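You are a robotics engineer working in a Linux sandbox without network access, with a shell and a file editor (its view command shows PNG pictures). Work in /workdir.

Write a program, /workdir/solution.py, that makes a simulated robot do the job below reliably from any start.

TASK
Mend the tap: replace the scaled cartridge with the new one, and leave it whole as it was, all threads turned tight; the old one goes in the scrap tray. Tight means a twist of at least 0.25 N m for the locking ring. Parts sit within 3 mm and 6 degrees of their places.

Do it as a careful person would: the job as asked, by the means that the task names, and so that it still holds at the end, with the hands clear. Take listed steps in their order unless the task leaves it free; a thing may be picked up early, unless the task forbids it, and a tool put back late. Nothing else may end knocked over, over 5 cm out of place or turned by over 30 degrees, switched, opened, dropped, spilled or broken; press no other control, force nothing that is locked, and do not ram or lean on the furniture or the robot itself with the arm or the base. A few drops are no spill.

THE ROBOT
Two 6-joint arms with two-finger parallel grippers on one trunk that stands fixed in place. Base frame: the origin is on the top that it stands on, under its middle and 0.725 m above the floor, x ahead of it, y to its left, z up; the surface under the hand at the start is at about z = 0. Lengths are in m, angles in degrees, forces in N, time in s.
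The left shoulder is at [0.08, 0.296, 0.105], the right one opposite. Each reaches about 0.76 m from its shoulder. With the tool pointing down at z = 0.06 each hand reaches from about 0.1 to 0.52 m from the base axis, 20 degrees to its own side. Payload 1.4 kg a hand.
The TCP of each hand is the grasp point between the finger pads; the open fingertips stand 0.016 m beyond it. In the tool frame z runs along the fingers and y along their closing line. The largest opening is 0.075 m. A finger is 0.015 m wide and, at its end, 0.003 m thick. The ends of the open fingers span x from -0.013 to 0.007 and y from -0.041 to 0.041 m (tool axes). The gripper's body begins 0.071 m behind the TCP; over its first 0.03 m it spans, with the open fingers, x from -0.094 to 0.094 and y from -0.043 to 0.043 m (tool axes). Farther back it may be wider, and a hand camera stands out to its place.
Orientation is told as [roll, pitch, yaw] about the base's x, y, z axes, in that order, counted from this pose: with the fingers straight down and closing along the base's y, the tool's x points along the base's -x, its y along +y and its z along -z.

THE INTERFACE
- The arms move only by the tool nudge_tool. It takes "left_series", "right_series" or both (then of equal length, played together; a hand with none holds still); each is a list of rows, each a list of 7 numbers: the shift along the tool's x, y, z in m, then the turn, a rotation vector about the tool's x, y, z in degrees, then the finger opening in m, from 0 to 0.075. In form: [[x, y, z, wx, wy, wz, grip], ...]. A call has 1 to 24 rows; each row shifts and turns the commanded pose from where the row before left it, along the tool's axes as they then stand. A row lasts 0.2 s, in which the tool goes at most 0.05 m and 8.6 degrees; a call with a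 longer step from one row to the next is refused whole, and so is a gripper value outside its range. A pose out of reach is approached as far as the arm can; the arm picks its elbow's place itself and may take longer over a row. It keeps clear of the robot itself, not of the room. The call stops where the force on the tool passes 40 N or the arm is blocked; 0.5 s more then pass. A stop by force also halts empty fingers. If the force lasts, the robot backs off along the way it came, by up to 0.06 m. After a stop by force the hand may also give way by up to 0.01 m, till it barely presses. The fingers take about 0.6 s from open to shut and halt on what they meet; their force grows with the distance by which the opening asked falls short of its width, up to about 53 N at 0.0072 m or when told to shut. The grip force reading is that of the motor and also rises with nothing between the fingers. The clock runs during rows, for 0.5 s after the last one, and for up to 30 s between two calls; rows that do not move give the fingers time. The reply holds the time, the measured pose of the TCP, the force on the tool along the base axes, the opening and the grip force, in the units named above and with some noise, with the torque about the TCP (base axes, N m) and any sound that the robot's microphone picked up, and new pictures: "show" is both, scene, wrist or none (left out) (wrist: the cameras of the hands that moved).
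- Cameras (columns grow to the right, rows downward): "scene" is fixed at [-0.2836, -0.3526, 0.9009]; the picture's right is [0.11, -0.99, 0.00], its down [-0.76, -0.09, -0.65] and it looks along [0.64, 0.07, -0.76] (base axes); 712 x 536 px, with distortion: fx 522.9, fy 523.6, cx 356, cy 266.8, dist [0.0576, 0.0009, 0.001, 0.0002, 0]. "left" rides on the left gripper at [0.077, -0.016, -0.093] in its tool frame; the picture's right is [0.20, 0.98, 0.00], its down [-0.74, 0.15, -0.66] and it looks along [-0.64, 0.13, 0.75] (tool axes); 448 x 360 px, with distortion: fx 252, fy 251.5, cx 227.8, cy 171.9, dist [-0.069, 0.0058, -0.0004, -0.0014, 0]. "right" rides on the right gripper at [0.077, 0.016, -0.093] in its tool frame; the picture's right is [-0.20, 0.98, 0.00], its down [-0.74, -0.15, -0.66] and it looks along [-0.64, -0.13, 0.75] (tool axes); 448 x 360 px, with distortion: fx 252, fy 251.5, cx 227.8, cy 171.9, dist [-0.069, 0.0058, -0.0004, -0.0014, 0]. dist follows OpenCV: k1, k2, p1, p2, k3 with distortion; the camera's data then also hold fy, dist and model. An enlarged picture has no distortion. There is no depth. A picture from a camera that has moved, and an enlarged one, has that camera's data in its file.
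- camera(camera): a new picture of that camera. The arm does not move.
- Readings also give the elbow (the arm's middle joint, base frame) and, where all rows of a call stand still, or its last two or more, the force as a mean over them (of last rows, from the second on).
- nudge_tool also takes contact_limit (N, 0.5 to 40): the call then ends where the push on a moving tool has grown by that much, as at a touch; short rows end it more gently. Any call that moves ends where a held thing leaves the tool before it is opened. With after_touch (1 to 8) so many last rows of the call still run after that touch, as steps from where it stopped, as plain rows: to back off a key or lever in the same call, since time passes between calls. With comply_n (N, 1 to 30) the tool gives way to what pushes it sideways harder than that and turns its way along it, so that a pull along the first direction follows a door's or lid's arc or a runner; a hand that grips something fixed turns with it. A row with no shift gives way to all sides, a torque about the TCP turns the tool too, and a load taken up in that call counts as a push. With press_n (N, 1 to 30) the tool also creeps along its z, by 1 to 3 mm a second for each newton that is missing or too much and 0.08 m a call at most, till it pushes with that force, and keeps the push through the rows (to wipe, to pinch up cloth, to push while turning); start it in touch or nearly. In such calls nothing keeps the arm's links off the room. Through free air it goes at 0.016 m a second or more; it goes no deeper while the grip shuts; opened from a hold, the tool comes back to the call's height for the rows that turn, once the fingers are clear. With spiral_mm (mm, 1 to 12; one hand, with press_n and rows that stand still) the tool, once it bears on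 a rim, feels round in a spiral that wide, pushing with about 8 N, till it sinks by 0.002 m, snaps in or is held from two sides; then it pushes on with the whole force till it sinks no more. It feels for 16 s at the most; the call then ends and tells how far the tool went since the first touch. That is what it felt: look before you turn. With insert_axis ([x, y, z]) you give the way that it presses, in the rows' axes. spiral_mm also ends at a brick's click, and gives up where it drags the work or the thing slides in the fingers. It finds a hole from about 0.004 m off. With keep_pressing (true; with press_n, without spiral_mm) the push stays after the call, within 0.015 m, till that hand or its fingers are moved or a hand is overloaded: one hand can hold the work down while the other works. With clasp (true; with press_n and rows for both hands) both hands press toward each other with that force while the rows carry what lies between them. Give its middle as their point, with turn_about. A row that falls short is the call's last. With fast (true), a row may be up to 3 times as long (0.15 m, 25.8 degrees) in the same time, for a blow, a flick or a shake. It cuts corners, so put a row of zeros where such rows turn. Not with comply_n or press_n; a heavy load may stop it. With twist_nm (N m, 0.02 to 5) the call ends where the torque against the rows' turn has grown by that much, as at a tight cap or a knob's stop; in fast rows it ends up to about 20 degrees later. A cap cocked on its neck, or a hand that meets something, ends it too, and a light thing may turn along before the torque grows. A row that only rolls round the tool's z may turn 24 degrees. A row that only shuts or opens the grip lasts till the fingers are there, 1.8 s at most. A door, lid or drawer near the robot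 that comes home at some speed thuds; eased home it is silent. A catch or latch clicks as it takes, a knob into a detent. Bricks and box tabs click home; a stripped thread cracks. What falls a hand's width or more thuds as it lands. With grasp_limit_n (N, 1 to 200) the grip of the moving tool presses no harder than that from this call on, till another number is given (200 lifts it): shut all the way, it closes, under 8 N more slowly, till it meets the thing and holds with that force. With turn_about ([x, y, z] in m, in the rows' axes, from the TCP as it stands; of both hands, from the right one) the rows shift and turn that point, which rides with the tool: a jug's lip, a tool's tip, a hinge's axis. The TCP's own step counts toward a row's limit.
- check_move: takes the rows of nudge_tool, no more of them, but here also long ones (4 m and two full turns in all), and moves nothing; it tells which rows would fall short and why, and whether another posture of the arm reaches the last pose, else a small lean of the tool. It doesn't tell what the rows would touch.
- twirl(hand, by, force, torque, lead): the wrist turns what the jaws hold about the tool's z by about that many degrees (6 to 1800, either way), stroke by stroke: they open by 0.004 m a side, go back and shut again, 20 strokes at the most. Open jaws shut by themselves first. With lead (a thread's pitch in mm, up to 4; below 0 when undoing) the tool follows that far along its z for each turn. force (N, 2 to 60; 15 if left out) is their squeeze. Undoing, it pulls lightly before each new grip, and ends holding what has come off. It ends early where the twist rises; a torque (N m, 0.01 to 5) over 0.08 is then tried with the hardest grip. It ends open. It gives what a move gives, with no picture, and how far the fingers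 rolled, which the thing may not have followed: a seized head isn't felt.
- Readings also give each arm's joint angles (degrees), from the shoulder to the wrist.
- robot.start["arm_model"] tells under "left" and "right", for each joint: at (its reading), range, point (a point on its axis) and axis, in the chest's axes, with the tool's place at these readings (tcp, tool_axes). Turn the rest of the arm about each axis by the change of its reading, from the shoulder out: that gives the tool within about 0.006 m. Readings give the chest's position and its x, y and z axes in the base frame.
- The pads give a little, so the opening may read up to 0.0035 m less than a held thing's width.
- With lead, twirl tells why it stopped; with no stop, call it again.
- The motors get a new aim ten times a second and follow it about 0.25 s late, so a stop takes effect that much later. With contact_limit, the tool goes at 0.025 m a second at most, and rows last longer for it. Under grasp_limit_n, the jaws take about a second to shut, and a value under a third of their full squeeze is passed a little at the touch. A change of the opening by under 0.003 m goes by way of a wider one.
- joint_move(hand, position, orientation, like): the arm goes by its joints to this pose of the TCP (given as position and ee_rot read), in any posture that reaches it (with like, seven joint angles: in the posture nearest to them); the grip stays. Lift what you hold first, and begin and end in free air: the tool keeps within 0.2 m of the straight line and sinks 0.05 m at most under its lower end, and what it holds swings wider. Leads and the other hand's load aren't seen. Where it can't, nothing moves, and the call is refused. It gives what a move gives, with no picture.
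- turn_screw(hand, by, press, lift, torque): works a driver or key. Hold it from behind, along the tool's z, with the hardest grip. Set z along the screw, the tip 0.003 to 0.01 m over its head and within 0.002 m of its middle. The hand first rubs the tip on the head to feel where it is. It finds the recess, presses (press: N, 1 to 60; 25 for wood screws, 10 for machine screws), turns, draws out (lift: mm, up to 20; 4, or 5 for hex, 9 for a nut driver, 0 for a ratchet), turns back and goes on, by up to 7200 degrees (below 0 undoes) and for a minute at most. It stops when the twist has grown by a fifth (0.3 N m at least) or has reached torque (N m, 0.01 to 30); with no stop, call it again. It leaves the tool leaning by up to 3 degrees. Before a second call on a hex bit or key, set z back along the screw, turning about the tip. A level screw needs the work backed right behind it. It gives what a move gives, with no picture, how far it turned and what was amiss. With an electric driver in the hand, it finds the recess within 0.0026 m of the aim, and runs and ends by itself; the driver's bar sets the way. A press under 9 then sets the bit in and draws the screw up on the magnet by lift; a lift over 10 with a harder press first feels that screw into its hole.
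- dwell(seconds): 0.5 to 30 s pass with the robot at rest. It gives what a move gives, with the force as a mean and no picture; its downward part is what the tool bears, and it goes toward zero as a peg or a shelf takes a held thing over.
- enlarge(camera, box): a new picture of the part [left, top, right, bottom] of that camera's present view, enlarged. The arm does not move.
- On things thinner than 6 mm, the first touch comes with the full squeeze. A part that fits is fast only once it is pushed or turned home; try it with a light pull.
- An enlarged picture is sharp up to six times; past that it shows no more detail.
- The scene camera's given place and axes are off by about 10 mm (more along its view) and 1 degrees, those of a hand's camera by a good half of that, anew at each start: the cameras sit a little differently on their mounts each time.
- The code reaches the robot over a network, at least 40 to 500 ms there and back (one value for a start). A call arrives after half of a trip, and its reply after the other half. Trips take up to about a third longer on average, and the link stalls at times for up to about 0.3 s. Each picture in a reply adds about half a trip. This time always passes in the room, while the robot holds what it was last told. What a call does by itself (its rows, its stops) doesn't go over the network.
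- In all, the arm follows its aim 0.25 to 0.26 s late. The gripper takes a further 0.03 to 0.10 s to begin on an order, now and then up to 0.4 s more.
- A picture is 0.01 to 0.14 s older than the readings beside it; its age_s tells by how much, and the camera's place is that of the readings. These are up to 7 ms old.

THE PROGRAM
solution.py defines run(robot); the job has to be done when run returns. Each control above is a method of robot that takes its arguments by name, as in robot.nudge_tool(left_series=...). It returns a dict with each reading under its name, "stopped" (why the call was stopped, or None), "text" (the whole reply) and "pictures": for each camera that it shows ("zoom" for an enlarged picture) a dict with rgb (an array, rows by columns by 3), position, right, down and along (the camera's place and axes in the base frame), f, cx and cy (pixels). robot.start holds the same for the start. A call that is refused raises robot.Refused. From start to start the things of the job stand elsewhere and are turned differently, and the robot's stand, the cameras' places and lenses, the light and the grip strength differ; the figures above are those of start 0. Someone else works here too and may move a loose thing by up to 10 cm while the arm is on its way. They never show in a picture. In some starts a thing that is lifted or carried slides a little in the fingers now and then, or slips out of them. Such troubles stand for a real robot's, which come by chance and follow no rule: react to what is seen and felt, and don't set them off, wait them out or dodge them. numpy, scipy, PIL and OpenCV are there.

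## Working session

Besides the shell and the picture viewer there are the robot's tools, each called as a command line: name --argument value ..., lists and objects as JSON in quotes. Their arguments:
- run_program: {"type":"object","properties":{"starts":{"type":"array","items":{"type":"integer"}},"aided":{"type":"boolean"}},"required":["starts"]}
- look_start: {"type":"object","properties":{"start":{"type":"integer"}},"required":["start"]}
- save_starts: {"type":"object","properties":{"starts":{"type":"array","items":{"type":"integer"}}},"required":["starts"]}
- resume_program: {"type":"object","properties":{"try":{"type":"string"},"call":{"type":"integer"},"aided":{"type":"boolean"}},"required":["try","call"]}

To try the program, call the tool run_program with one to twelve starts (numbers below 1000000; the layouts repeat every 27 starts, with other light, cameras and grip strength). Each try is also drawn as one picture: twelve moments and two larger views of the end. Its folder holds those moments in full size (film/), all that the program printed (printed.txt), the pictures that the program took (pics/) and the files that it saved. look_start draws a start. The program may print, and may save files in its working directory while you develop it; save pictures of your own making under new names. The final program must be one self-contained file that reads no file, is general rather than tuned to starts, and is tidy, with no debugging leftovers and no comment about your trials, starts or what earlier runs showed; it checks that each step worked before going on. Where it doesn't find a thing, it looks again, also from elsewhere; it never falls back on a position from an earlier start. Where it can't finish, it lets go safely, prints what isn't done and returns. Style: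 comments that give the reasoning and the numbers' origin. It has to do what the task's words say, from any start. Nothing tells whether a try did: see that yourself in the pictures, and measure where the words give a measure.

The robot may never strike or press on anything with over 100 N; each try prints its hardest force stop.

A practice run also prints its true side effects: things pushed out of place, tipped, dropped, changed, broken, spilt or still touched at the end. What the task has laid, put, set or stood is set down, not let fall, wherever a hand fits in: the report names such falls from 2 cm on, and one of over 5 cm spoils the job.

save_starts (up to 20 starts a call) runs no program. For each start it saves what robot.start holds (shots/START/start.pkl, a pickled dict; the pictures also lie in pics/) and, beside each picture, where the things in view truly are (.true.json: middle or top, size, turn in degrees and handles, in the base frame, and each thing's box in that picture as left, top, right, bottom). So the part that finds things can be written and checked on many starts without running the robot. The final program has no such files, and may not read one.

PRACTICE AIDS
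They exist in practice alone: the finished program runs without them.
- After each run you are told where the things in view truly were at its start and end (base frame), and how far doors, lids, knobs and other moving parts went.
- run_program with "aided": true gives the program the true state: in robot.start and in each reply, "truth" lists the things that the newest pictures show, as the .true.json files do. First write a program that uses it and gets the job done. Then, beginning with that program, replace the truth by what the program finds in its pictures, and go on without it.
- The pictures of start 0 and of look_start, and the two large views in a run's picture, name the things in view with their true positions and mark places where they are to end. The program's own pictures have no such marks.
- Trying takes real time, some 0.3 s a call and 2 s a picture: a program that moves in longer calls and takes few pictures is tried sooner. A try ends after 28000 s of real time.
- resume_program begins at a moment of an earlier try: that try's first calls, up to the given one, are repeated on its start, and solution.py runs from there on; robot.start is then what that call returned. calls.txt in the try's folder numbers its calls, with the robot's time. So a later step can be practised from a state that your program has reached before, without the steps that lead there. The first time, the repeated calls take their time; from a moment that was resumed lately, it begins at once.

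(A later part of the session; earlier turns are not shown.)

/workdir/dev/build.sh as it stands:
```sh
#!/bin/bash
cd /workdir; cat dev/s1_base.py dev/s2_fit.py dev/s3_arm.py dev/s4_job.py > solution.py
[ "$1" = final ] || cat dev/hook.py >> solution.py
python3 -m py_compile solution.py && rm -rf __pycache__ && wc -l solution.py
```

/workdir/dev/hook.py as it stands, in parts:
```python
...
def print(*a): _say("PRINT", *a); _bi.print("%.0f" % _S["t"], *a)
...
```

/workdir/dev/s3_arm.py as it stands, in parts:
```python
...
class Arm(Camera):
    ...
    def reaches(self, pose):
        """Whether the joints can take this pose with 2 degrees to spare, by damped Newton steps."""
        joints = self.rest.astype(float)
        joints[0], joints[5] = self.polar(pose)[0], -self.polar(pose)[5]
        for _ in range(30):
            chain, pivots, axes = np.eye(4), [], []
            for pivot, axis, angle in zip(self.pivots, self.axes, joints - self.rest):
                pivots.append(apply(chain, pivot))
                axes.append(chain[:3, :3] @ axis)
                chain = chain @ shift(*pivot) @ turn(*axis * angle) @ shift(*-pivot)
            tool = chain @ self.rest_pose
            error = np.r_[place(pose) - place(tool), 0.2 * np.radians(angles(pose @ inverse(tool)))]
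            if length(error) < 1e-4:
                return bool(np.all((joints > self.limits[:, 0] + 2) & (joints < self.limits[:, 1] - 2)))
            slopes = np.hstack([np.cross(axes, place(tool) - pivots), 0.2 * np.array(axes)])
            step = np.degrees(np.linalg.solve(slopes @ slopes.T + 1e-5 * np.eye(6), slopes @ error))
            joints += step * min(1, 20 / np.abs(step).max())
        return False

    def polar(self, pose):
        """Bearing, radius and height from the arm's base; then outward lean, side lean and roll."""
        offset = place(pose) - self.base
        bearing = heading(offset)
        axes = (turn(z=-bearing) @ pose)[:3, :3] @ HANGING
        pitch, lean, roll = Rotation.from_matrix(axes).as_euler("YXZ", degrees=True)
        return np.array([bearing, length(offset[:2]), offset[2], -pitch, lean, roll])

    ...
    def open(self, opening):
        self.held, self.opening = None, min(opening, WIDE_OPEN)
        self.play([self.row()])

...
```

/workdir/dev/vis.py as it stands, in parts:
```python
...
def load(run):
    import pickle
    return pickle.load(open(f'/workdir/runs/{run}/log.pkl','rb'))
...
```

```bash
cd /workdir; cat dev/s4_job.py; cat dev/hook.py
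```

```text
# ---------------------------------------------------------------------------- the job

def around(pose, radius, height):
    """Points on a cylinder that stands at this pose."""
    foot = compass(12) * radius
    return apply(pose, np.vstack([foot, foot + UP * height]))


class Job:
    def __init__(self, robot):
        self.scene = Camera(robot, "scene")
        self.arms = [Arm(robot, "right"), Arm(robot, "left")]  # the working arm comes first
        self.tap = None                         # the tap's pose, as the working arm last saw it
        self.stack = [OLD, RING, DOME, HANDLE]  # what is on it, from below
        self.loose = {}                         # the poses of the parts on the table
        self.tray = None
        self.bare = np.zeros(TABLE.shape[:2], bool)  # where the table has been seen to be bare
        self.spoilt = []                        # places that turned out to be of no use

    @property
    def arm(self):
        return self.arms[0]

    # ---- finding things

    def look(self, camera):
        """A wide picture, which also adds to the map of the bare table."""
        view = camera.look()
        if camera is not self.scene:
            camera.mask_held(view)
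        self.bare |= view.from_above(view.colour("wood"), TABLE) > 0.5
        return view

    def look_round(self, arms):
        """Yields cameras with new pictures: the fixed one, then each hand's from several bearings."""
        self.look(self.scene)
        yield self.scene
        for arm in arms:
            for bearing in (0, 35, -40, 70) if arm is self.arm else (0, -40, 35):
                self.lookout(arm, bearing * arm.inward)
                for camera in (arm, self.scene):  # the arm that moved may have been in the scene camera's way
                    self.look(camera)
                    yield camera
            self.lookout(arm, 0)

    def lookout(self, arm, bearing, radius=0.18):
        arm.travel(arm.from_polar(bearing, radius, HIGH, 14))
        if not arm.held:
            arm.calibrate()

    def hover(self, arm, point):
        """Look at a place from the height of travel, from a little nearer to the arm's base."""
        bearing, radius = arm.polar(shift(*point))[:2]
        for roll in (0, -60 * arm.inward, 60 * arm.inward):
            pose = arm.above(arm.from_polar(bearing, np.clip(radius - 0.03, 0.16, 0.5), HIGH, 10, 0, roll))
            if arm.free(arm.route(arm.pose, pose)):
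                arm.travel(pose)
                break
        else:
            self.lookout(arm, np.clip(bearing, -75, 75))
        if not arm.held:
            arm.calibrate()
        return self.look(arm)

    def see_tap(self, camera):
        for spot in blue_spots(camera.wide)[:3]:
            guess = guess_tap(camera.wide, spot)
            pose = measure_tap(camera.zoom(around(guess, 0.085, 0.06)), guess, self.stack)
            if pose is not None:
                return pose
        return None

    def find_tap(self):
        for camera in self.look_round(list(self.arms)):
            rough = self.see_tap(camera)
            if rough is not None:
                self.arms.sort(key=lambda arm: apart(arm.base, place(rough)))
                self.hover(self.arm, place(rough))
                self.tap = self.see_tap(self.arm)
                if self.tap is not None and self.arm.calibrated:
                    return
        raise Trouble("the tap was not found")

    def see_part(self, camera, part, near, half):
        """The pose of a part that stands on the table about this place, or None."""
        upright = np.eye(4) if camera is self.scene else self.level(camera, near)
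        view = camera.zoom(around(shift(*near[:2]), half + part.radius, 0.03))
        best, score = None, 0.45
        for spot in round_spots(view, part, near, half):
            pose = shift(*spot) @ upright
            if part is HANDLE:
                pose = pose @ turn(z=lever_yaw(view, pose))
            pose, share, count = fit(view, part.outline, pose, [0.008] * 3 + [2.5, 2.5, 4], 0.003)
            if share > score and count > 35 and has_colour(view, part, pose) and apart(spot, place(self.tap)) > 0.05:
                best, score = pose, share
        return best

    def level(self, arm, point):
        """What is truly level, as this arm sees it over a point: its sag swings round with it."""
        if arm is not self.arm:
            return np.eye(4)
        sag = np.degrees(np.cross(UP, self.tap[:3, 2]))
        return turn(*apply(turn(z=heading(point - arm.base) - heading(place(self.tap) - arm.base)), sag))

    def find_new(self):
        """Search the table for the new cartridge."""
        for camera in self.look_round(self.arms):
            for spot in blue_spots(camera.wide):
                pose = self.see_part(camera, NEW, spot, 0.04)
                if pose is not None:
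                    self.loose[NEW] = pose
                    return
        raise Trouble("the new cartridge was not found")

    def find_tray(self):
        for camera in self.look_round(self.arms):
            middle, share = find_tray(camera.wide)
            if share > 0.6:
                self.tray = middle
                return
        raise Trouble("the scrap tray was not found")

    def locate(self, arm, part):
        """Find a loose part from close by. It may have been moved by up to 0.1."""
        last = place(self.loose[part]) * [1, 1, 0]
        outward = unit(last - arm.base)
        for offset in (0 * outward, -0.08 * outward, 0.09 * np.cross(outward, UP), -0.09 * np.cross(outward, UP)):
            self.hover(arm, last + offset)
            for half in (0.04, 0.16):
                pose = self.see_part(arm, part, last, half)
                if pose is not None:
                    self.loose[part] = pose
                    return
        raise Trouble(f"the {part.name} was not found")

    def track_tap(self, trusted=True):
        """Measure the tap anew, since the readings' error changes with the arm's posture."""
        arm, outline = self.arm, tap_outline(self.stack, trusted)
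        view = arm.mask_held(arm.zoom(np.vstack([around(self.tap, 0.078, 0), around(self.tap, 0.03, 0.115)])))
        guess = slide(view, outline, self.tap, 0.01)
        pose, share, count = fit(view, outline, guess, [0.004] * 3 + [1.0] * 3, 0.005, guess @ shift(z=0.05))
        if share > 0.5 and count > 30:
            self.tap = pose
        return view

    def track_held(self, arm):
        """Measure how the part sits in the fingers: it may have slid down or swung about the pads."""
        part = arm.held
        view = arm.zoom(apply(arm.pose @ arm.hold, np.vstack(part.blocks()) * 1.3))
        best, score = None, 0.3
        for drop, swing in ((0, 0), (0.005, 0), (0.01, 0), (-0.004, 0), (0, 10), (0, -10), (0.005, 10), (0.005, -10)):
            guess = arm.pose @ turn(y=swing) @ shift(z=drop) @ arm.hold
            pose, share, _ = fit(view, part.outline, guess, [0.002, 0.0005, 0.002, 0.7, 3, 3], 0.003, arm.pose)
            if share > score:
                best, score = pose, share + 0.05
            if score > 0.7:
                break
        if best is not None:
            arm.hold = inverse(arm.pose) @ best

    def sits(self, part):
        """How far above its seat the top part is, and how far turned; None if it is not there."""
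        view = self.track_tap(trusted=False)
        fits = [fit(view, lambda eye: behind_post(part.outline(eye), eye, 22, -50, 62 - part.seat / MM)
                    if part in (OLD, NEW) else part.outline(eye),
                    self.tap @ shift(z=part.seat + rise), [0.0006, 0.0006, 0.003, 0.7, 0.7, 4], 0.003)
                for rise in (0, 0.004, 0.008, 0.013, 0.019)]
        pose, share, _ = max(fits, key=lambda result: result[1])
        offset = inverse(self.tap @ shift(z=part.seat)) @ pose
        return (offset[2, 3], angles(offset)[2]) if share > 0.35 else None

    # ---- planning

    def obstacles(self, but=None):
        """Upright cylinders (x, y, radius, top) round what stands on the table."""
        def lever(pose, top):
            return [[*apply(pose, [0, y, 0])[:2], 0.012, top] for y in (-0.036, -0.052, -0.068)]

        top = max([0.062] + [part.seat + part.height for part in self.stack if part is not but])
        found = [[*apply(self.tap, [0, y, 0])[:2], 0.017, 0.055] for y in (-0.04, -0.055, -0.07, -0.085)]
        if but not in self.stack:
            found += [[*place(self.tap)[:2], 0.029, top], [*place(self.tap)[:2], 0.068, 0.007]]
        if HANDLE in self.stack:
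            found += lever(self.tap, 0.116)
        for part, pose in self.loose.items():
            found += [] if part is but else [[*place(pose)[:2], part.radius, part.height]]
            found += lever(pose, part.height) if part is HANDLE else []
        return np.array(found)

    def clearance(self, tool, opening, part):
        """The least gap between the hand, coming down to this pose, and anything but the part."""
        fingers = np.vstack(finger_points(opening))
        body = np.array([[x, y, -0.071] for x in np.linspace(-0.094, 0.094, 7) for y in (-0.043, 0, 0.043)])
        points = apply(tool, np.vstack([fingers, (fingers + np.roll(fingers, 1, 0))[[1, 4, 5, 9, 12, 13]] / 2, body]))
        things = self.obstacles(part)
        beside = apart(points[:, None], things) - things[:, 2]
        return np.maximum(beside, points[:, None, 2] - things[:, 3]).min()

    def choose(self, arm, part, pose, holds, extra=None):
        """Of these holds, the best one with which the arm can come down on a part at this pose."""
        ranked = []
        for hold in holds:
            tool = pose @ inverse(hold)
            roll, gap = arm.polar(tool)[5], self.clearance(tool, 2 * part.radius + 0.014, part)
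            if abs(roll) < 112 and gap > 0.002 and arm.reaches(tool):
                cost = abs(roll) / 100 - min(gap, 0.012) / 0.008 + (extra(hold) if extra else 0)
                ranked += [(cost, hold)] if np.isfinite(cost) else []
        ranked.sort(key=lambda entry: entry[0])
        for margin in (0.007, 0.002):  # what the closer look may still change
            for _, hold in ranked:
                tool = pose @ inverse(hold)
                if arm.free(arm.route(arm.pose, tool) + [shift(*step * margin) @ tool for step in compass(4) - UP / 2]):
                    return hold
        return None

    def holds(self, arm, part, pose, lean=0):
        """Ways to hold a part that stands at this pose: its poses in the tool's frame."""
        grip = shift(z=part.grip)
        if lean:  # the pads must stay upright, so the hand cannot roll
            facing = heading(place(pose) - arm.base) - heading(pose[:3, 0])
            return [inverse(grip @ turn(z=facing) @ turn(y=-lean) @ frame(HANGING))]
        yaws = [90, 75, 105, 60, 120, 270, 255, 285] if part is HANDLE else range(0, 360, 15)  # clear of the lever
        return [inverse(grip @ turn(z=yaw) @ frame(HANGING)) for yaw in yaws]

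    def lean_for(self, arm, point):
        """How far the hand must lean outward to hold a cartridge that stands at this point."""
        bearing, radius = arm.polar(shift(*point))[:2]
        needed = arm.polar(arm.leaned(arm.from_polar(bearing, radius + 0.01, NEW.grip + 0.02, 0)))[3]
        return needed + 4 if needed > 0.5 else 0  # the sag takes 4 degrees

    def free_spots(self, arms, part):
        """Bare places within easy reach of these arms, the best first."""
        room = ndimage.distance_transform_edt(self.bare) * TABLE_CELL
        things = self.obstacles(part)
        gap = (apart(TABLE[:, :, None], things) - things[:, 2]).min(2)
        gap = np.minimum(gap, apart(TABLE, (0, 0)) - 0.09)  # the mast, and the hand's own breadth
        gap = np.minimum(gap, apart(TABLE, self.tray) - 0.085)
        merit = np.minimum(gap, 0.11) + 0.7 * np.minimum(room, 0.09) - 0.1 * apart(TABLE, place(self.tap))
        for arm in arms:
            radius = apart(TABLE, arm.base)
            merit -= 0.4 * np.abs(radius - 0.26) + (radius > 0.41) + (TABLE[..., 0] < arm.base[0] + 0.07)
        for spot in self.spoilt:
            merit -= apart(TABLE, spot) < 0.04
        return [TABLE[cell] for cell in peaks(np.where((gap > 0.055) & (room > 0.01), merit, -1), 5, -0.5, 6)]

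    # ---- handling

    def take(self, arm, part, pose, hold):
        """Come down round a part and grip it; measure(), given the view, renews its pose."""
        on_tap = part in self.stack
        arm.open(2 * part.radius + (0.016 if self.clearance(pose @ inverse(hold), 2 * part.radius + 0.016, part)
                                    > 0.005 else 0.012))
        over = shift(z=part.height - part.grip + 0.024)  # the fingertips 8 mm over the part
        arm.travel(arm.leaned(pose @ over @ inverse(hold), place(pose @ shift(z=part.height))))
        for lift in (shift(z=0.014), np.eye(4), np.eye(4)):
            if on_tap:
                seen = self.tap
                self.track_tap()
                pose = self.tap @ inverse(seen) @ pose
            else:
                view = arm.zoom(apply(pose, np.vstack(part.blocks()) * 1.5))
                pose, share, _ = fit(view, part.outline, pose, [0.004] * 3 + [1.2, 1.2, 3], 0.004)
                if share < 0.35:
                    arm.move([arm.above(arm.pose)])
                    raise Slipped(f"the {part.name} is not where it was")
                self.loose[part] = pose
            arm.settle(pose @ lift @ inverse(hold), tries=1 if lift[2, 3] else 2)
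        arm.close(part, pose, 50 if part is RING else 30)

    def lift(self, arm, pose, z):
        """Raise the held part along the z of a pose until its foot is this high over it."""
        foot = inverse(pose) @ arm.pose @ arm.hold
        goal = pose @ shift(z=z - foot[2, 3]) @ inverse(pose) @ arm.pose
        first = shift(*(place(goal) - place(arm.pose)) * 0.6) @ arm.pose
        goal = arm.leaned(goal, place(goal @ arm.hold))
        arm.move([first, goal], 0.008)
        arm.settle(goal, 0.004, 2)

    def pick_up(self, arm, part, lean=0, extra=None):
        """Pick a part up from the table. Returns False if this arm cannot get at it."""
        self.locate(arm, part)
        pose = self.loose[part]
        hold = self.choose(arm, part, pose, self.holds(arm, part, pose, lean), extra)
        if hold is None:
            return False
        self.take(arm, part, pose, hold)
        self.lift(arm, self.loose[part], 0.025)
        self.track_held(arm)
        return True

    def let_go(self, arm):
        """Open the fingers and draw them up past the part's top."""
        part, pose = arm.held, arm.pose @ arm.hold
        arm.open(2 * part.radius + 0.014)
        goal = shift(*pose[:3, 2] * (part.height - part.grip + 0.026)) @ arm.pose
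        arm.move([shift(*pose[:3, 2] * 0.015) @ arm.pose, arm.leaned(goal, place(pose))], 0.015)
        return pose

    def set_down(self, arm, spot, check=False):
        """Stand the held part at a spot. With check, first see that the table is bare there."""
        part = arm.held
        level = shift(*spot) @ self.level(arm, spot)
        facing = heading(spot - arm.base) - heading(apply(frame(inverse(arm.hold)[:3, :3]), [-1, 0, 0]))
        for roll in (0, -45, 45, -80, 80):
            pose = level @ turn(z=facing + roll)
            tool = pose @ inverse(arm.hold)
            if arm.reaches(tool) and arm.free(arm.route(arm.pose, tool)):
                break
        else:
            return False
        if check:
            arm.travel(arm.above(tool))
            view = self.look(arm)
            cells = grid(spot, 0.045, 0.004)
            seen = view.shows(view.pixels(cells)) & (apart(cells, spot) < 0.045)
            if seen.sum() > 50 and view.from_above(view.colour("wood"), cells)[seen].mean() < 0.85:
                return False
        ready = arm.leaned(shift(z=0.02) @ tool, place(pose))
        arm.travel(ready)
        self.track_held(arm)
        arm.settle(arm.leaned(shift(z=0.012) @ pose @ inverse(arm.hold), place(pose)), 0.002, 2)
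        if not arm.press(-UP, 0.04, 5):
            raise Trouble(f"found nothing to stand the {part.name} on")
        self.loose[part] = self.let_go(arm)
        return True

    def park(self, arm, users):
        """Stand the held part on a free spot where these arms can take it."""
        part = arm.held
        for _ in range(6):
            for spot in self.free_spots(users, part)[:1]:
                if self.set_down(arm, spot, check=True):
                    return
                self.spoilt.append(spot)
        raise Trouble(f"found no room for the {part.name}")

    def tap_view(self, hold):
        """A cost for a hold at the tap: the less of the plate the camera would see, the higher."""
        camera = self.tap @ shift(z=0.08) @ inverse(hold) @ self.arm.given_mount
        edges = tap_outline(self.stack)(apply(inverse(self.tap), place(camera)) / MM)
        return -sum(edge.seen.sum() for edge in edges[:14]) / 100

    def take_off(self, part, lean=0):
        """Take the top part off the tap."""
        arm, pose = self.arm, self.tap @ shift(z=part.seat)
        hold = self.choose(arm, part, pose, self.holds(arm, part, pose, lean), self.tap_view) if lean else None
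        if hold is None:
            hold = self.choose(arm, part, pose, self.holds(arm, part, pose), self.tap_view)
        if hold is None:
            raise Trouble(f"the hand cannot get at the {part.name}")
        self.take(arm, part, pose, hold)
        if part is RING:
            self.unscrew()
        self.stack.remove(part)
        self.lift(arm, self.tap, self.clear_height())
        self.track_held(arm)

    def clear_height(self):
        """The height from which a part's foot can move off the tap sideways."""
        return (NEW.seat + NEW.height if self.stack else NEW.entry) + 0.008

    def roll(self, angle, pace, **options):
        """Turn the tool about its own axis, anticlockwise as seen from above."""
        count = max(1, int(np.ceil(abs(angle) / pace)))
        return self.arm.play([self.arm.row(wz=-angle / count)] * count, **options)

    def regrip_ring(self, roll):
        """Let go of the ring, turn the hand to this roll and grip it again."""
        arm = self.arm
        ring = inverse(self.tap) @ arm.pose @ arm.hold
        arm.open(0.068)
        self.roll(roll - arm.polar(arm.pose)[5], 23)
        self.track_tap()
        pose = self.tap @ shift(z=np.clip(ring[2, 3], RING.seat, RING.entry))
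        facing = heading(apply(frame((inverse(pose) @ arm.pose)[:3, :3]), [-1, 0, 0]))
        arm.settle(pose @ shift(z=RING.grip) @ turn(z=facing) @ frame(HANGING), tries=2)
        arm.close(RING, pose, 50)

    def unscrew(self):
        """Turn the ring in strokes until it follows a light pull; it has about four turns of thread."""
        arm = self.arm
        for _ in range(16):
            self.roll(100 - arm.polar(arm.pose)[5], 14)
            before = place(arm.pose)
            arm.play([arm.row(z=-0.005)] * 2 + [arm.row()])
            if (place(arm.pose) - before) @ self.tap[:3, 2] > 0.0055:  # on its thread it gives 3 mm at most
                return
            arm.play([arm.row(z=0.009)])
            self.regrip_ring(-100)
        raise Trouble("the locking ring does not come off")

    def screw_down(self):
        """Turn the ring in strokes until the twist rises with the ring at the end of its thread."""
        arm = self.arm
        for _ in range(16):
            arm.play([arm.row(z=0.003)])
            stopped = self.roll(-100 - arm.polar(arm.pose)[5], 8, twist_nm=0.45)
            if stopped:
                return
            self.regrip_ring(100)
        raise Trouble("the locking ring does not get tight")

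    def put_on(self, part):
        """Put the held part on the tap."""
        arm, seat = self.arm, self.tap @ shift(z=part.seat)
        yaws = [0] if part is HANDLE else range(0, 360, 15)
        hold = self.choose(arm, part, seat, [arm.hold @ turn(z=-yaw) for yaw in yaws], self.tap_view)
        if hold is None:
            raise Trouble(f"the hand cannot bring the {part.name} to its seat")
        facing = turn(z=angles(inverse(hold) @ arm.hold)[2])

        def over(z):
            foot = self.tap @ shift(z=z) @ facing
            return arm.leaned(foot @ inverse(arm.hold), place(foot))

        def align(z, tolerance):
            self.track_held(arm)
            self.track_tap()
            arm.settle(over(z), tolerance, 4, 0.01)

        arm.travel(over(self.clear_height() + 0.01))
        align(self.clear_height(), 0.0015)
        for attempt in range(4):
            if part.entry + 0.015 < self.clear_height():
                arm.settle(over(part.entry + 0.008), 0.001, 2, 0.01)
            align(part.entry + 0.003, 0.0005)
            arm.press(-self.tap[:3, 2], part.entry - part.seat + 0.012, 5 if part in (NEW, RING) else 9)
            height = (inverse(self.tap) @ arm.pose @ arm.hold)[2, 3]
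            if height < (0.0645 if part is RING else part.seat + 0.003):
                break
            self.lift(arm, self.tap, part.entry + 0.005)
        else:
            raise Trouble(f"the {part.name} does not go onto its seat")
        self.stack.append(part)
        self.loose.pop(part, None)
        if part is RING:
            self.screw_down()
        self.let_go(arm)
        print(part.name, "sits", self.sits(part))

    # ---- the steps

    def strip(self, part):
        self.take_off(part)
        self.park(self.arm, [self.arm])

    def scrap(self):
        arm = self.arm
        thrower = min(self.arms, key=lambda other: apart(other.base, self.tray))

        def aim():
            inward = unit(thrower.base - self.tray)
            return self.tray + inward * np.clip(apart(thrower.base, self.tray) - 0.5, 0, 0.015) + UP * 0.004

        self.take_off(OLD, self.lean_for(arm, aim()) if thrower is arm else 0)
        if thrower is not arm:
            self.park(arm, self.arms)
            self.lookout(arm, 0)
            self.pick_up(thrower, OLD, self.lean_for(thrower, aim()))
        middle, share = find_tray(self.hover(thrower, self.tray))
        if share > 0.7:
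            self.tray = middle
        if not self.set_down(thrower, aim()):
            raise Trouble("the scrap tray is out of reach")
        self.lookout(thrower, 0 if thrower is not arm else thrower.polar(thrower.pose)[0])

    def refit(self, part):
        arm, helper = self.arms
        if apart(arm.base, place(self.loose[part])) > 0.5:
            self.lookout(arm, 0)
            self.pick_up(helper, part)
            self.park(helper, self.arms)
            self.lookout(helper, 0)

        def fits_tap(hold):
            tool = self.tap @ shift(z=part.seat) @ inverse(hold)
            return abs(arm.polar(tool)[5]) / 100 if arm.reaches(tool) else np.inf

        if not self.pick_up(arm, part, extra=fits_tap if part is HANDLE else None):
            if not self.pick_up(arm, part, self.lean_for(arm, place(self.loose[part])) or 12):
                raise Trouble(f"the hand cannot get at the {part.name}")
            self.park(arm, [arm])
            self.pick_up(arm, part)
        self.put_on(part)

    def work(self):
        self.find_tap()
        self.find_new()
        self.find_tray()
        for part in (HANDLE, DOME, RING):
            self.strip(part)
        self.scrap()
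        for part in (NEW, RING, DOME, HANDLE):
            self.refit(part)
        self.lookout(self.arm, 0)


def run(robot):
    job = Job(robot)
    try:
        job.work()
    except Trouble as trouble:
        print("Not done:", trouble)


# ======================= development hooks (not in the final file)
import pickle as _pk, time as _tm, re as _re, traceback as _tb, builtins as _bi, functools as _ft
np.set_printoptions(precision=1, suppress=True, linewidth=250)
_log = open("log.txt", "w"); _FITS = []; _VIEWS = []; _S = dict(depth=0, t=0.0, job=None, n=0)
def _say(*a): _log.write("%6.1f %s%s\n" % (_S["t"], " " * _S["depth"], " ".join(map(str, a)))); _log.flush()
def print(*a): _say("PRINT", *a); _bi.print("%.0f" % _S["t"], *a)
def _eul(T): return Rotation.from_matrix(T[:3, :3]).as_euler("xyz", degrees=True)
def _show(x):
    if isinstance(x, np.ndarray) and x.shape == (4, 4): return f"<{place(x) * 1000}{_eul(x)}>"
    if isinstance(x, np.ndarray) and x.size <= 3: return str(x * 1000)
    if isinstance(x, (Part, Camera)): return x.name
    if isinstance(x, (list, tuple)): return "(" + ",".join(_show(i) for i in x[:4]) + ")"
    if isinstance(x, (float, np.floating)): return "%.4g" % x
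    return str(x) if isinstance(x, (int, bool, str, np.integer, np.bool_, type(None))) else "."
class _Robot:
    def __init__(s, r): s._r = r; s.start = r.start; s.Refused = r.Refused; s.last = {}
    def __getattr__(s, name):
        def call(**k):
            r = getattr(s._r, name)(**k); _S["n"] += 1; _S["t"] = r.get("time", _S["t"])
            if name == "nudge_tool":
                h = "left" if "left_series" in k else "right"; rows = np.array(k[h + "_series"])
                ex = [l for l in r["text"].split("\n") if not l.startswith(("left", "right", "time", "chest"))]
                _say(f"#{_S['n']} {h[0]} {len(rows)}r d={rows[:, :3].sum(0) * 1000} w={rows[:, 3:6].sum(0)} g={rows[-1, 6] * 1000:.0f}", {a: b for a, b in k.items() if "series" not in a} or "",
                     f"-> p={np.array(r[h + '_position']) * 1000} e={r[h + '_ee_rot']} F={r[h + '_wrist_force']} Tz={r[h + '_ft_torque'][2]} o={r[h + '_opening'] * 1000:.1f}", *[e[:150] for e in ex])
            elif name == "check_move":
                if "short" in r["text"]: _say(f"#{_S['n']} check", r["text"][:130])
            elif name in ("camera", "enlarge"):
                T = r.get("truth"); s.last = {t["name"]: t for t in (T if isinstance(T, list) else T["things"])} if T else {}
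                _S["truth"] = s.last
            else: _say(f"#{_S['n']}", name, k, r["text"][-200:])
            return r
        return call
def _trace(cls, names):
    for name in names:
        if not hasattr(cls, name): continue
        def wrap(f, name):
            @_ft.wraps(f)
            def g(self, *a, **k):
                _say(name.upper(), *map(_show, a)); _S["depth"] += 1; _S.setdefault("stack", []).append(name)
                try: out = f(self, *a, **k)
                finally: _S["depth"] -= 1; _S["stack"].pop()
                if out is not None and not isinstance(out, View): _say("=", _show(out))
                return out
            return g
        setattr(cls, name, wrap(getattr(cls, name), name))
_trace(Job, [n for n, f in vars(Job).items() if callable(f) and n not in ("__init__", "look", "look_round", "level", "obstacles", "clearance", "holds", "tap_view", "clear_height", "work", "roll")])
_trace(Arm, ["calibrate", "press"])
_taken = Camera.taken
def _tk(self, picture, wood=None):
    v = _taken(self, picture, wood); v.id = len(_VIEWS); j = _S["job"]
    _VIEWS.append(dict(pic={k: (cv2.imencode(".jpg", x, [cv2.IMWRITE_JPEG_QUALITY, 96, cv2.IMWRITE_JPEG_SAMPLING_FACTOR, cv2.IMWRITE_JPEG_SAMPLING_FACTOR_444])[1] if k == "rgb" else x) for k, x in picture.items()}, corr=self.correction, wood=v.wood, cam=self.name, n=_S["n"], t=_S["t"], where=list(_S.get("stack", [])), truth=_S.get("truth"),
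                       stack=[p.name for p in j.stack] if j else None, held=getattr(getattr(self, "held", None), "name", None), hold=getattr(self, "hold", None), tap=j.tap if j else None,
                       width=getattr(self, "width", None), mount=getattr(self, "given_mount", np.eye(4)) @ self.correction))
    return v
Camera.taken = _tk
_fit = fit
def fit(view, outline, guess, play, reach=0.005, pivot=None):
    out = _fit(view, outline, guess, play, reach, pivot); d = inverse(guess) @ out[0]
    _say(f"fit v{view.id} {outline.__name__[:-8]} {out[1]:.2f}/{out[2]} moved {place(d) * 1000}{angles(d)} -> {_show(out[0])}")
    _FITS.append(dict(v=view.id, name=outline.__name__, guess=guess, pose=out[0], share=out[1], count=out[2], where=list(_S.get("stack", [])), px=[p[2].astype(np.float16) for p in project(view, outline, out[0])]))
    return out
_init = Job.__init__
def _ini(self, robot): _init(self, robot); _S["job"] = self
Job.__init__ = _ini
_run = run
def run(robot):
    try: _run(_Robot(robot))
    except Exception:
        _say(_tb.format_exc()); _bi.print(_tb.format_exc()[-900:])
    finally:
        _pk.dump(dict(views=_VIEWS, fits=_FITS), open("log.pkl", "wb"))
```

```bash
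cd /workdir; cat /tmp/c6.py 2>/dev/null; cat dev/lib.py; cat dev/layouts.py; cat dev/mont.py; python3 -c "
import pickle
s=pickle.load(open('shots/0/start.pkl','rb'))
print(s['arm_model'])
print({k:v for k,v in s.items() if k not in ('pictures','arm_model','text')})
"
```

```text
exec(open('/workdir/dev/lib.py').read())
exec(open('/workdir/dev/s3_arm.py').read())
class R: pass
r=R();r.start=pickle.load(open('/workdir/shots/9/start.pkl','rb'))
for h in('right','left'):
  a=Arm(r,h);print(a.polar(a.pose))
  t0=time.time()
  for p in [(0,.3,.1,0,0,0),(60,.3,.1,0,0,100),(60,.3,.1,0,0,-100),(-40,.6,.04,0,0,0),(20,.33,.14,-4,0,0),(80,.16,.165,10,0,0),(0,.5,.165,10,0,0),(10,.2,.02,0,0,125)]:
    T=a.from_polar(*p);print(p,a.polar(T),a.reaches(T),a.polar(a.leaned(T))[3])
  print(time.time()-t0)
  rt=a.route(a.pose,a.from_polar(60,.3,.1,0,0,-50));print(len(rt),len(a.rows(rt,.045,8.5)))
import sys,pickle,glob,json,time
sys.path.insert(0,'/workdir/dev')
for f in ('s1_base','s2_fit'): exec(compile(open(f'/workdir/dev/{f}.py').read(),f,'exec'))
from layouts import layout
np.set_printoptions(precision=1,suppress=True,linewidth=220)
def draw(view,outline,pose,scale=1,im=None,col=(0,255,0)):
    if im is None: im=cv2.resize(view.rgb.astype(np.uint8),None,fx=scale,fy=scale,interpolation=cv2.INTER_CUBIC)[...,::-1].copy()
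    for k,p,px,n in project(view,outline,pose):
        for u in px[view.shows(px)]: cv2.circle(im,tuple(int(a) for a in np.round(((u+.5)*scale-.5)*16)),10,col,-1,cv2.LINE_AA,4)
    return im
def sheet(ims,cols,out='/tmp/m.png',H=300):
    o=[]
    for im in ims:
        t=None
        if isinstance(im,tuple): im,t=im
        W=int(H*1.25);s=min(H/im.shape[0],W/im.shape[1]);im=cv2.resize(im,None,fx=s,fy=s,interpolation=cv2.INTER_AREA if s<1 else cv2.INTER_CUBIC)
        c=np.zeros((H,W,3),np.uint8);c[:im.shape[0],:im.shape[1]]=im[:H,:W]
        if t: cv2.putText(c,t,(3,12),0,0.45,(0,255,255),1)
        o.append(c)
    while len(o)%cols: o.append(o[0]*0)
    cv2.imwrite(out,np.vstack([np.hstack(o[i:i+cols]) for i in range(0,len(o),cols)]))
def eul(T): return Rotation.from_matrix(T[:3,:3]).as_euler('xyz',degrees=True)
def calibrate(items,make,p0,reach=.0015,sig=3.,free=None,rounds=4):
    """items: (view,pose); make(p)->outline. Joint fit of p (and of the poses if free=play)."""
    from scipy.optimize import least_squares
    p=np.array(p0,float);poses=[T for v,T in items];N=len(p)
    for rd in range(rounds):
        rows=[];rhs=[]
        Hs=np.eye(N)/sig**2;gs=(p-p0)/sig**2;alle=[]
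        for k,(v,_) in enumerate(items):
            T=poses[k]
            if free is not None: T=poses[k]=fit(v,make(p),T,free,reach)[0]
            eye=apply(inverse(T),v.eye)/MM;E0=make(p)(eye);Es=[make(p+.01*d)(eye) for d in np.eye(N)]
            J=[];e=[];w=[];Jp=[]
            for j,ed in enumerate(E0):
                m=ed.seen
                if not m.any(): continue
                X=ed.points[m]*MM;px=v.pixels(apply(T,X));a=v.pixels(apply(T,X+1e-4*ed.along[m]));o=v.pixels(apply(T,X+1e-4*ed.outward[m]))
                n=unit(a-px+1e-9)[:,::-1]*[1,-1];n*=np.sign((n*(o-px)).sum(1))[:,None];sc=v.scale(apply(T,X.mean(0)))*MM
                off,sl=nearest_rise(v.contrast(ed.kind),px,n,max(1.5,reach/MM*sc*(1 if rd<rounds-1 else .6)))
                w.append(np.clip((sl-1.5)/3,0,1)*v.shows(px,3));e.append(-off/sc)
                J.append(np.stack([((v.pixels(apply(T,Ei[j].points[m]*MM))-px)*n).sum(1)/.01/sc for Ei in Es],1))
                Jp.append(np.stack([((v.pixels(apply(T@shift(*d[:3]*MM*.01)@turn(*d[3:]*.01),X))-px)*n).sum(1)/.01/sc for d in np.eye(6)],1))
            if not J: continue
            J,e,w,Jp=map(np.concatenate,(J,e,w,Jp));s=.6 if rd<2 else .3;alle.append(e[w>0]);w=w/(1+(e/s)**2)**2/s**2/4
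            H=J.T@(w[:,None]*J);g=J.T@(w*e)
            if free is not None:
                A=Jp.T@(w[:,None]*Jp)+np.diag(1/(np.array(free)*[1e3,1e3,1e3,1,1,1])**2);B=Jp.T@(w[:,None]*J)
                H-=B.T@np.linalg.solve(A,B);g-=B.T@np.linalg.solve(A,Jp.T@(w*e))
            Hs+=H;gs+=g
        p=p-np.linalg.solve(Hs,gs)
        print(np.round(p,2).tolist(),'med %.3f'%np.median(np.abs(np.concatenate(alle))))
    print('sd',np.round(np.sqrt(np.diag(np.linalg.inv(Hs))),2).tolist())
    return p,poses
import json,glob,pickle,numpy as np
def layout(i):
    d={}
    for f in glob.glob(f'/workdir/shots/{i}/pics/*.true.json'):
        for t in json.load(open(f))['things']:
            if 'centre' in t: d[t['name']]=t
    return d
if __name__=='__main__':
    import cv2
    ims=[]
    for i in range(27):
        d=layout(i);s=pickle.load(open(f'/workdir/shots/{i}/start.pkl','rb'))
        g=lambda n:(d[n]['centre'][:2]+[d[n]['yaw']]) if n in d else None
        print(i,'tap',g('cover dome'),'cart',g('new cartridge'),'tray',g('scrap tray'),'leaf',g('leaflet'),'L',s['left_position'],'R',s['right_position'])
        im=np.full((300,400,3),255,np.uint8);S=260
        P=lambda x,y:(int(200-y*S),int(220-x*S))
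        def rect(t,col,sz=None):
            a=np.radians(t['yaw']);R=np.array([[np.cos(a),-np.sin(a)],[np.sin(a),np.cos(a)]]);sz=np.array(sz or t['size'][:2])/2
            q=[P(*(R@(sz*k)+t['centre'][:2])) for k in([1,1],[1,-1],[-1,-1],[-1,1])];cv2.polylines(im,[np.array(q)],True,col,1)
        for n,c in(('leaflet',(0,0,0)),('scrap tray',(0,0,255)),('tap handle',(100,100,100))):
            if n in d: rect(d[n],c)
        if 'cover dome' in d: rect(d['cover dome'],(255,0,0),[.09,.09])
        if 'new cartridge' in d: cv2.circle(im,P(*d['new cartridge']['centre'][:2]),5,(255,100,0),-1)
        cv2.circle(im,P(0,0),13,(0,0,0),1)
        for y in(.3,-.3): cv2.circle(im,P(.06,y),10,(0,0,0),-1);cv2.circle(im,P(.06,y),int(.39*S),(0,200,0),1)
        for h in('left','right'): cv2.drawMarker(im,P(*s[h+'_position'][:2]),(0,150,0),0,12,2)
        cv2.putText(im,str(i),(5,20),0,.7,(0,0,0),2);cv2.rectangle(im,(0,0),(399,299),(0,0,0),1);ims.append(im)
    ims+= [ims[0]*0]*3
    cv2.imwrite('/tmp/lay.png',np.vstack([np.hstack(ims[i:i+5]) for i in range(0,30,5)]))
import cv2,sys,numpy as np,glob
# usage: mont.py out cols height files...
out,cols,H=sys.argv[1],int(sys.argv[2]),int(sys.argv[3])
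ims=[]
for f in sys.argv[4:]:
    im=cv2.imread(f); W=int(H*1.25)
    s=min(H/im.shape[0],W/im.shape[1]); im=cv2.resize(im,None,fx=s,fy=s,interpolation=cv2.INTER_AREA if s<1 else cv2.INTER_CUBIC)
    c=np.zeros((H,W,3),np.uint8);c[:im.shape[0],:im.shape[1]]=im[:H,:W]
    cv2.putText(c,'/'.join(f.split('/')[-3:]).replace('/pics','')[:-4],(3,12),0,0.4,(0,255,255),1);ims.append(c)
while len(ims)%cols: ims.append(np.zeros_like(ims[0]))
cv2.imwrite(out,np.vstack([np.hstack(ims[i:i+cols]) for i in range(0,len(ims),cols)]))
{'left': {'at': [11.22, 4.08, 0.0, 95.61, 81.73, 89.73, 11.16], 'range': [[-148.0, 173.0], [-88.0, 118.0], [0.0, 0.0], [2.0, 175.0], [-88.0, 88.0], [2.0, 178.0], [-118.0, 118.0]], 'point': [[0.06, 0.3, -0.0409], [0.0796, 0.2961, 0.0], [0.0796, 0.2961, 0.0], [0.098, 0.2924, 0.2634], [0.3448, 0.2435, 0.2813], [0.3818, 0.2361, 0.2063], [0.3422, 0.2438, 0.172]], 'axis': [[0.0, 0.0, -1.0], [0.1946, 0.9809, 0.0], [0.0, 0.0, 0.0], [0.1946, 0.9809, 0.0], [0.1946, 0.9809, 0.0], [0.9806, -0.1946, -0.0247], [0.0251, -0.0002, 0.9997]], 'slides': [False, False, False, False, False, False, False], 'tcp': [0.2949, 0.2439, 0.0422], 'tool_axes': [[-0.9997, 0.0011, 0.0251], [0.0011, 1.0, 0.0002], [-0.0251, 0.0002, -0.9997]]}, 'right': {'at': [0.42, 25.8, 0.0, 73.71, 81.62, 89.74, 0.33], 'range': [[-148.0, 173.0], [-88.0, 118.0], [0.0, 0.0], [2.0, 175.0], [-88.0, 88.0], [2.0, 178.0], [-118.0, 118.0]], 'point': [[0.06, -0.3, -0.0409], [0.08, -0.2998, 0.0], [0.08, -0.2998, 0.0], [0.1949, -0.299, 0.2377], [0.4465, -0.2971, 0.2564], [0.4845, -0.2969, 0.1816], [0.4443, -0.297, 0.1471]], 'axis': [[0.0, 0.0, 1.0], [-0.0074, 1.0, 0.0], [0.0, 0.0, 0.0], [-0.0074, 1.0, 0.0], [-0.0074, 1.0, 0.0], [-0.9998, -0.0074, 0.0199], [-0.0199, 0.0044, -0.9998]], 'slides': [False, False, False, False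, False, False, False], 'tcp': [0.3977, -0.2965, 0.017], 'tool_axes': [[-0.9998, -0.0016, 0.0199], [-0.0015, 1.0, 0.0045], [-0.0199, 0.0044, -0.9998]]}}
{'stopped': None, 'time': 0.0, 'left_position': [0.2948, 0.2441, 0.1472], 'left_ee_rot': [0.0, 1.4, -0.1], 'left_wrist_force': [-0.5, 1.1, 0.5], 'left_ft_torque': [-0.01, 0.01, -0.01], 'left_opening': 0.0749, 'left_grasp_force': 0.1, 'left_joint angles': [11.2, 4.1, 0.0, 95.6, 81.7, 89.7, 11.2], 'left_elbow': [0.0969, 0.2898, 0.369], 'right_position': [0.3978, -0.2964, 0.122], 'right_ee_rot': [0.3, 1.1, 0.1], 'right_wrist_force': [0.1, -1.0, -0.2], 'right_ft_torque': [-0.01, -0.04, -0.02], 'right_opening': 0.0749, 'right_grasp_force': 0.0, 'right_joint angles': [0.4, 25.8, 0.0, 73.7, 81.6, 89.7, 0.3], 'right_elbow': [0.1917, -0.3007, 0.3429], 'chest position': [0.0, 0.0001, 0.105], 'chest axes': [[1.0, 0.0, 0.0], [0.0, 1.0, 0.0], [0.0, 0.0, 1.0]]}
```

View /workdir/start0/pics/000_scene.png

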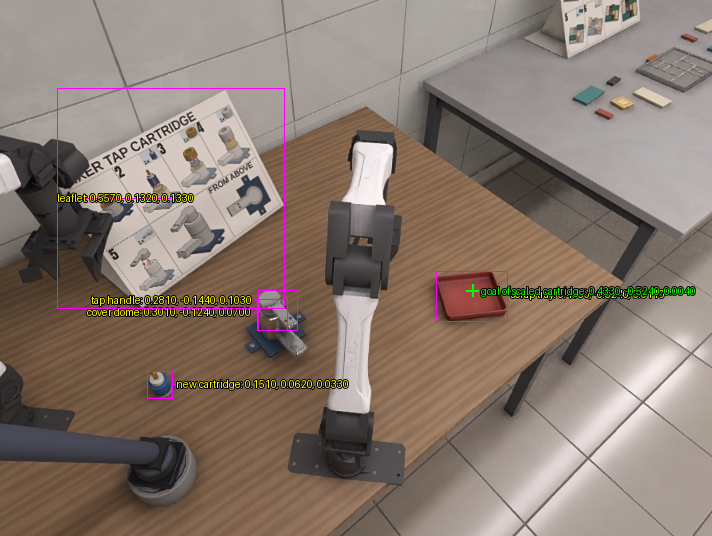

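```bash
cd /workdir; python3 - <<'E'
p='dev/s3_arm.py';s=open(p).read()
s=s.replace("""        joints[0], joints[5] = self.polar(pose)[0], -self.polar(pose)[5]
""","""        joints[[0, 5]] = self.polar(pose)[[0, 5]] * [self.inward, -self.inward]  # the arms are mirror images
""")
open(p,'w').write(s)
E
python3 /tmp/c6.py; dev/build.sh
```

```text
[-17.8   0.2   0.1  -0.5   0.4  18.1]
(0, 0.3, 0.1, 0, 0, 0) [ 0.   0.3  0.1 -0.   0.   0. ] True -0.0
(60, 0.3, 0.1, 0, 0, 100) [ 60.    0.3   0.1  -0.    0.  100. ] True -0.0
(60, 0.3, 0.1, 0, 0, -100) [  60.     0.3    0.1   -0.     0.  -100. ] True -0.0
(-40, 0.6, 0.04, 0, 0, 0) [-40.    0.6   0.   -0.    0.    0. ] False 31.999999999999993
(20, 0.33, 0.14, -4, 0, 0) [20.   0.3  0.1 -4.   0.   0. ] False -0.9999999999999998
(80, 0.16, 0.165, 10, 0, 0) [80.   0.2  0.2 10.   0.   0. ] True 9.999999999999998
(0, 0.5, 0.165, 10, 0, 0) [ 0.   0.5  0.2 10.   0.   0. ] False 27.000000000000004
(10, 0.2, 0.02, 0, 0, 125) [ 10.    0.2   0.   -0.    0.  125. ] True -0.0
0.30028867721557617
17 17
[-0.6  0.3  0.1 -1.  -0.3  0.6]
(0, 0.3, 0.1, 0, 0, 0) [ 0.   0.3  0.1 -0.   0.   0. ] True -0.0
(60, 0.3, 0.1, 0, 0, 100) [ 60.    0.3   0.1  -0.    0.  100. ] True -0.0
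(60, 0.3, 0.1, 0, 0, -100) [  60.     0.3    0.1   -0.     0.  -100. ] True -0.0
(-40, 0.6, 0.04, 0, 0, 0) [-40.    0.6   0.   -0.    0.    0. ] False 31.999999999999993
(20, 0.33, 0.14, -4, 0, 0) [20.   0.3  0.1 -4.   0.   0. ] False -0.9999999999999998
(80, 0.16, 0.165, 10, 0, 0) [80.   0.2  0.2 10.   0.   0. ] True 9.999999999999998
(0, 0.5, 0.165, 10, 0, 0) [ 0.   0.5  0.2 10.   0.   0. ] False 27.000000000000004
(10, 0.2, 0.02, 0, 0, 125) [ 10.    0.2   0.   -0.    0.  125. ] True -0.0
0.30441808700561523
17 17
1417 solution.py
```

run_program --starts '[9,0,5,10,14,19]' --aided true

```text
start 9: the program ran to its end; ended at 181 s after 154 calls; force stops 0; side effects: mx worn was dropped, not set down; picture: runs/013_start9/film.png
truly, at the start (base frame, m): new cartridge middle [0.267, -0.116, 0.033], turned -36.0 degrees; cover dome middle [0.336, -0.23, 0.07], turned -45.0 degrees; tap handle middle [0.316, -0.25, 0.103], turned -45.0 degrees; scrap tray top [0.456, -0.585, 0.004], turned -92.0 degrees; scrap tray middle [0.456, -0.585, 0.011], turned -92.0 degrees; leaflet middle [0.626, -0.086, 0.133], turned -59.0 degrees
truly, at the end (base frame, m): new cartridge middle [0.267, -0.116, 0.033], turned -36.0 degrees; locking ring middle [0.174, -0.067, 0.013], turned 124.0 degrees; cover dome middle [0.425, -0.38, 0.018], turned -70.0 degrees; tap handle middle [0.264, -0.414, 0.013], turned -85.0 degrees; scaled cartridge middle [0.37, -0.38, 0.018], turned -167.0 degrees; scrap tray top [0.456, -0.585, 0.004], turned -92.0 degrees; scrap tray middle [0.456, -0.585, 0.011], turned -92.0 degrees; leaflet middle [0.626, -0.086, 0.133], turned -59.0 degrees
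181 Not done: the scaled cartridge left the fingers

start 0: the program ran to its end; ended at 321 s after 209 calls; force stops 0; side effects: mx ring is still touched; picture: runs/013_start0/film.png
truly, at the start (base frame, m): new cartridge middle [0.151, 0.062, 0.033], turned -75.0 degrees; cover dome middle [0.301, -0.124, 0.07], turned -45.0 degrees; tap handle middle [0.281, -0.144, 0.103], turned -45.0 degrees; scrap tray top [0.433, -0.524, 0.004], turned -76.0 degrees; scrap tray middle [0.433, -0.524, 0.011], turned -76.0 degrees; leaflet middle [0.557, 0.132, 0.133], turned -34.0 degrees
truly, at the end (base frame, m): new cartridge middle [0.151, 0.062, 0.033], turned -75.0 degrees; locking ring middle [0.3, -0.124, 0.074], turned 148.0 degrees; cover dome middle [0.255, -0.387, 0.018], turned -119.0 degrees; tap handle middle [0.16, -0.104, 0.013], turned -25.0 degrees; scaled cartridge middle [0.3, -0.124, 0.075], turned -43.0 degrees; scrap tray top [0.433, -0.524, 0.004], turned -76.0 degrees; leaflet middle [0.557, 0.132, 0.133], turned -34.0 degrees; scrap tray middle [0.433, -0.524, 0.011], turned -76.0 degrees
321 Not done: the locking ring does not come off

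start 5: the program ran to its end; ended at 176 s after 128 calls; force stops 0; side effects: none; picture: runs/013_start5/film.png
truly, at the start (base frame, m): new cartridge middle [0.125, -0.036, 0.033], turned 24.0 degrees; cover dome middle [0.301, -0.124, 0.07], turned -45.0 degrees; tap handle middle [0.281, -0.144, 0.103], turned -45.0 degrees; scrap tray top [0.387, -0.565, 0.004], turned -48.0 degrees; scrap tray middle [0.387, -0.565, 0.011], turned -48.0 degrees; leaflet middle [0.552, 0.031, 0.133], turned -49.0 degrees
truly, at the end (base frame, m): new cartridge middle [0.125, -0.036, 0.033], turned 24.0 degrees; locking ring middle [0.301, -0.124, 0.074], turned 172.0 degrees; cover dome middle [0.222, -0.49, 0.018], turned -124.0 degrees; tap handle middle [0.333, -0.294, 0.013], turned -89.0 degrees; scaled cartridge middle [0.3, -0.124, 0.075], turned -45.0 degrees; scrap tray top [0.387, -0.565, 0.004], turned -48.0 degrees; leaflet middle [0.552, 0.031, 0.133], turned -49.0 degrees
175 Not done: the locking ring left the fingers

start 10: the program ran to its end; ended at 457 s after 387 calls; force stops 0; side effects: mx dome is still touched; picture: runs/013_start10/film.png
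truly, at the start (base frame, m): new cartridge middle [0.148, 0.094, 0.033], turned -110.0 degrees; cover dome middle [0.275, 0.15, 0.07], turned -90.0 degrees; tap handle middle [0.247, 0.15, 0.103], turned -90.0 degrees; scrap tray top [0.229, -0.287, 0.004], turned -64.0 degrees; scrap tray middle [0.229, -0.287, 0.011], turned -64.0 degrees; leaflet middle [0.614, 0.039, 0.133], turned -100.0 degrees
truly, at the end (base frame, m): locking ring middle [0.275, 0.15, 0.069], turned -173.0 degrees; cover dome middle [0.278, 0.144, 0.103], turned -94.0 degrees; tap handle middle [0.293, 0.316, 0.013], turned -73.0 degrees; scaled cartridge middle [0.214, -0.319, 0.037], turned 91.0 degrees; scrap tray top [0.229, -0.287, 0.004], turned -64.0 degrees; scrap tray middle [0.229, -0.287, 0.011], turned -64.0 degrees; leaflet middle [0.614, 0.039, 0.133], turned -100.0 degrees
264 new cartridge sits (np.float64(0.0003800918881585874), np.float64(-0.0006900904695560356))
391 locking ring sits None
457 Not done: the cover dome does not go onto its seat

start 14: the program ran to its end; ended at 298 s after 210 calls; force stops 0; side effects: mx ring is still touched; picture: runs/013_start14/film.png
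truly, at the start (base frame, m): new cartridge middle [0.214, 0.045, 0.033], turned -168.0 degrees; cover dome middle [0.265, -0.088, 0.07], turned -45.0 degrees; tap handle middle [0.245, -0.108, 0.103], turned -45.0 degrees; scrap tray top [0.483, -0.479, 0.004], turned -83.0 degrees; scrap tray middle [0.483, -0.479, 0.011], turned -83.0 degrees; leaflet middle [0.477, 0.116, 0.133], turned -48.0 degrees
truly, at the end (base frame, m): new cartridge middle [0.214, 0.045, 0.033], turned -168.0 degrees; locking ring middle [0.265, -0.089, 0.074], turned 161.0 degrees; cover dome middle [0.368, -0.234, 0.018], turned -80.0 degrees; tap handle middle [0.235, -0.453, 0.013], turned -133.0 degrees; scaled cartridge middle [0.265, -0.089, 0.075], turned -43.0 degrees; scrap tray top [0.483, -0.479, 0.004], turned -83.0 degrees; leaflet middle [0.477, 0.116, 0.133], turned -48.0 degrees
298 Not done: the locking ring does not come off

start 19: the program ran to its end; ended at 88 s after 97 calls; force stops 0; side effects: none; picture: runs/013_start19/film.png
truly, at the start (base frame, m): new cartridge middle [0.149, 0.017, 0.033], turned -60.0 degrees; cover dome middle [0.301, -0.124, 0.07], turned -45.0 degrees; tap handle middle [0.281, -0.144, 0.103], turned -45.0 degrees; scrap tray top [0.421, -0.56, 0.004], turned -42.0 degrees; scrap tray middle [0.421, -0.56, 0.011], turned -42.0 degrees; leaflet middle [0.621, 0.017, 0.133], turned -35.0 degrees
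truly, at the end (base frame, m): new cartridge middle [0.149, 0.017, 0.033], turned -60.0 degrees; cover dome middle [0.301, -0.124, 0.07], turned -45.0 degrees; tap handle middle [0.281, -0.144, 0.103], turned -45.0 degrees; scrap tray top [0.421, -0.56, 0.004], turned -42.0 degrees; leaflet middle [0.621, 0.017, 0.133], turned -35.0 degrees
88 Not done: the tap was not found
```

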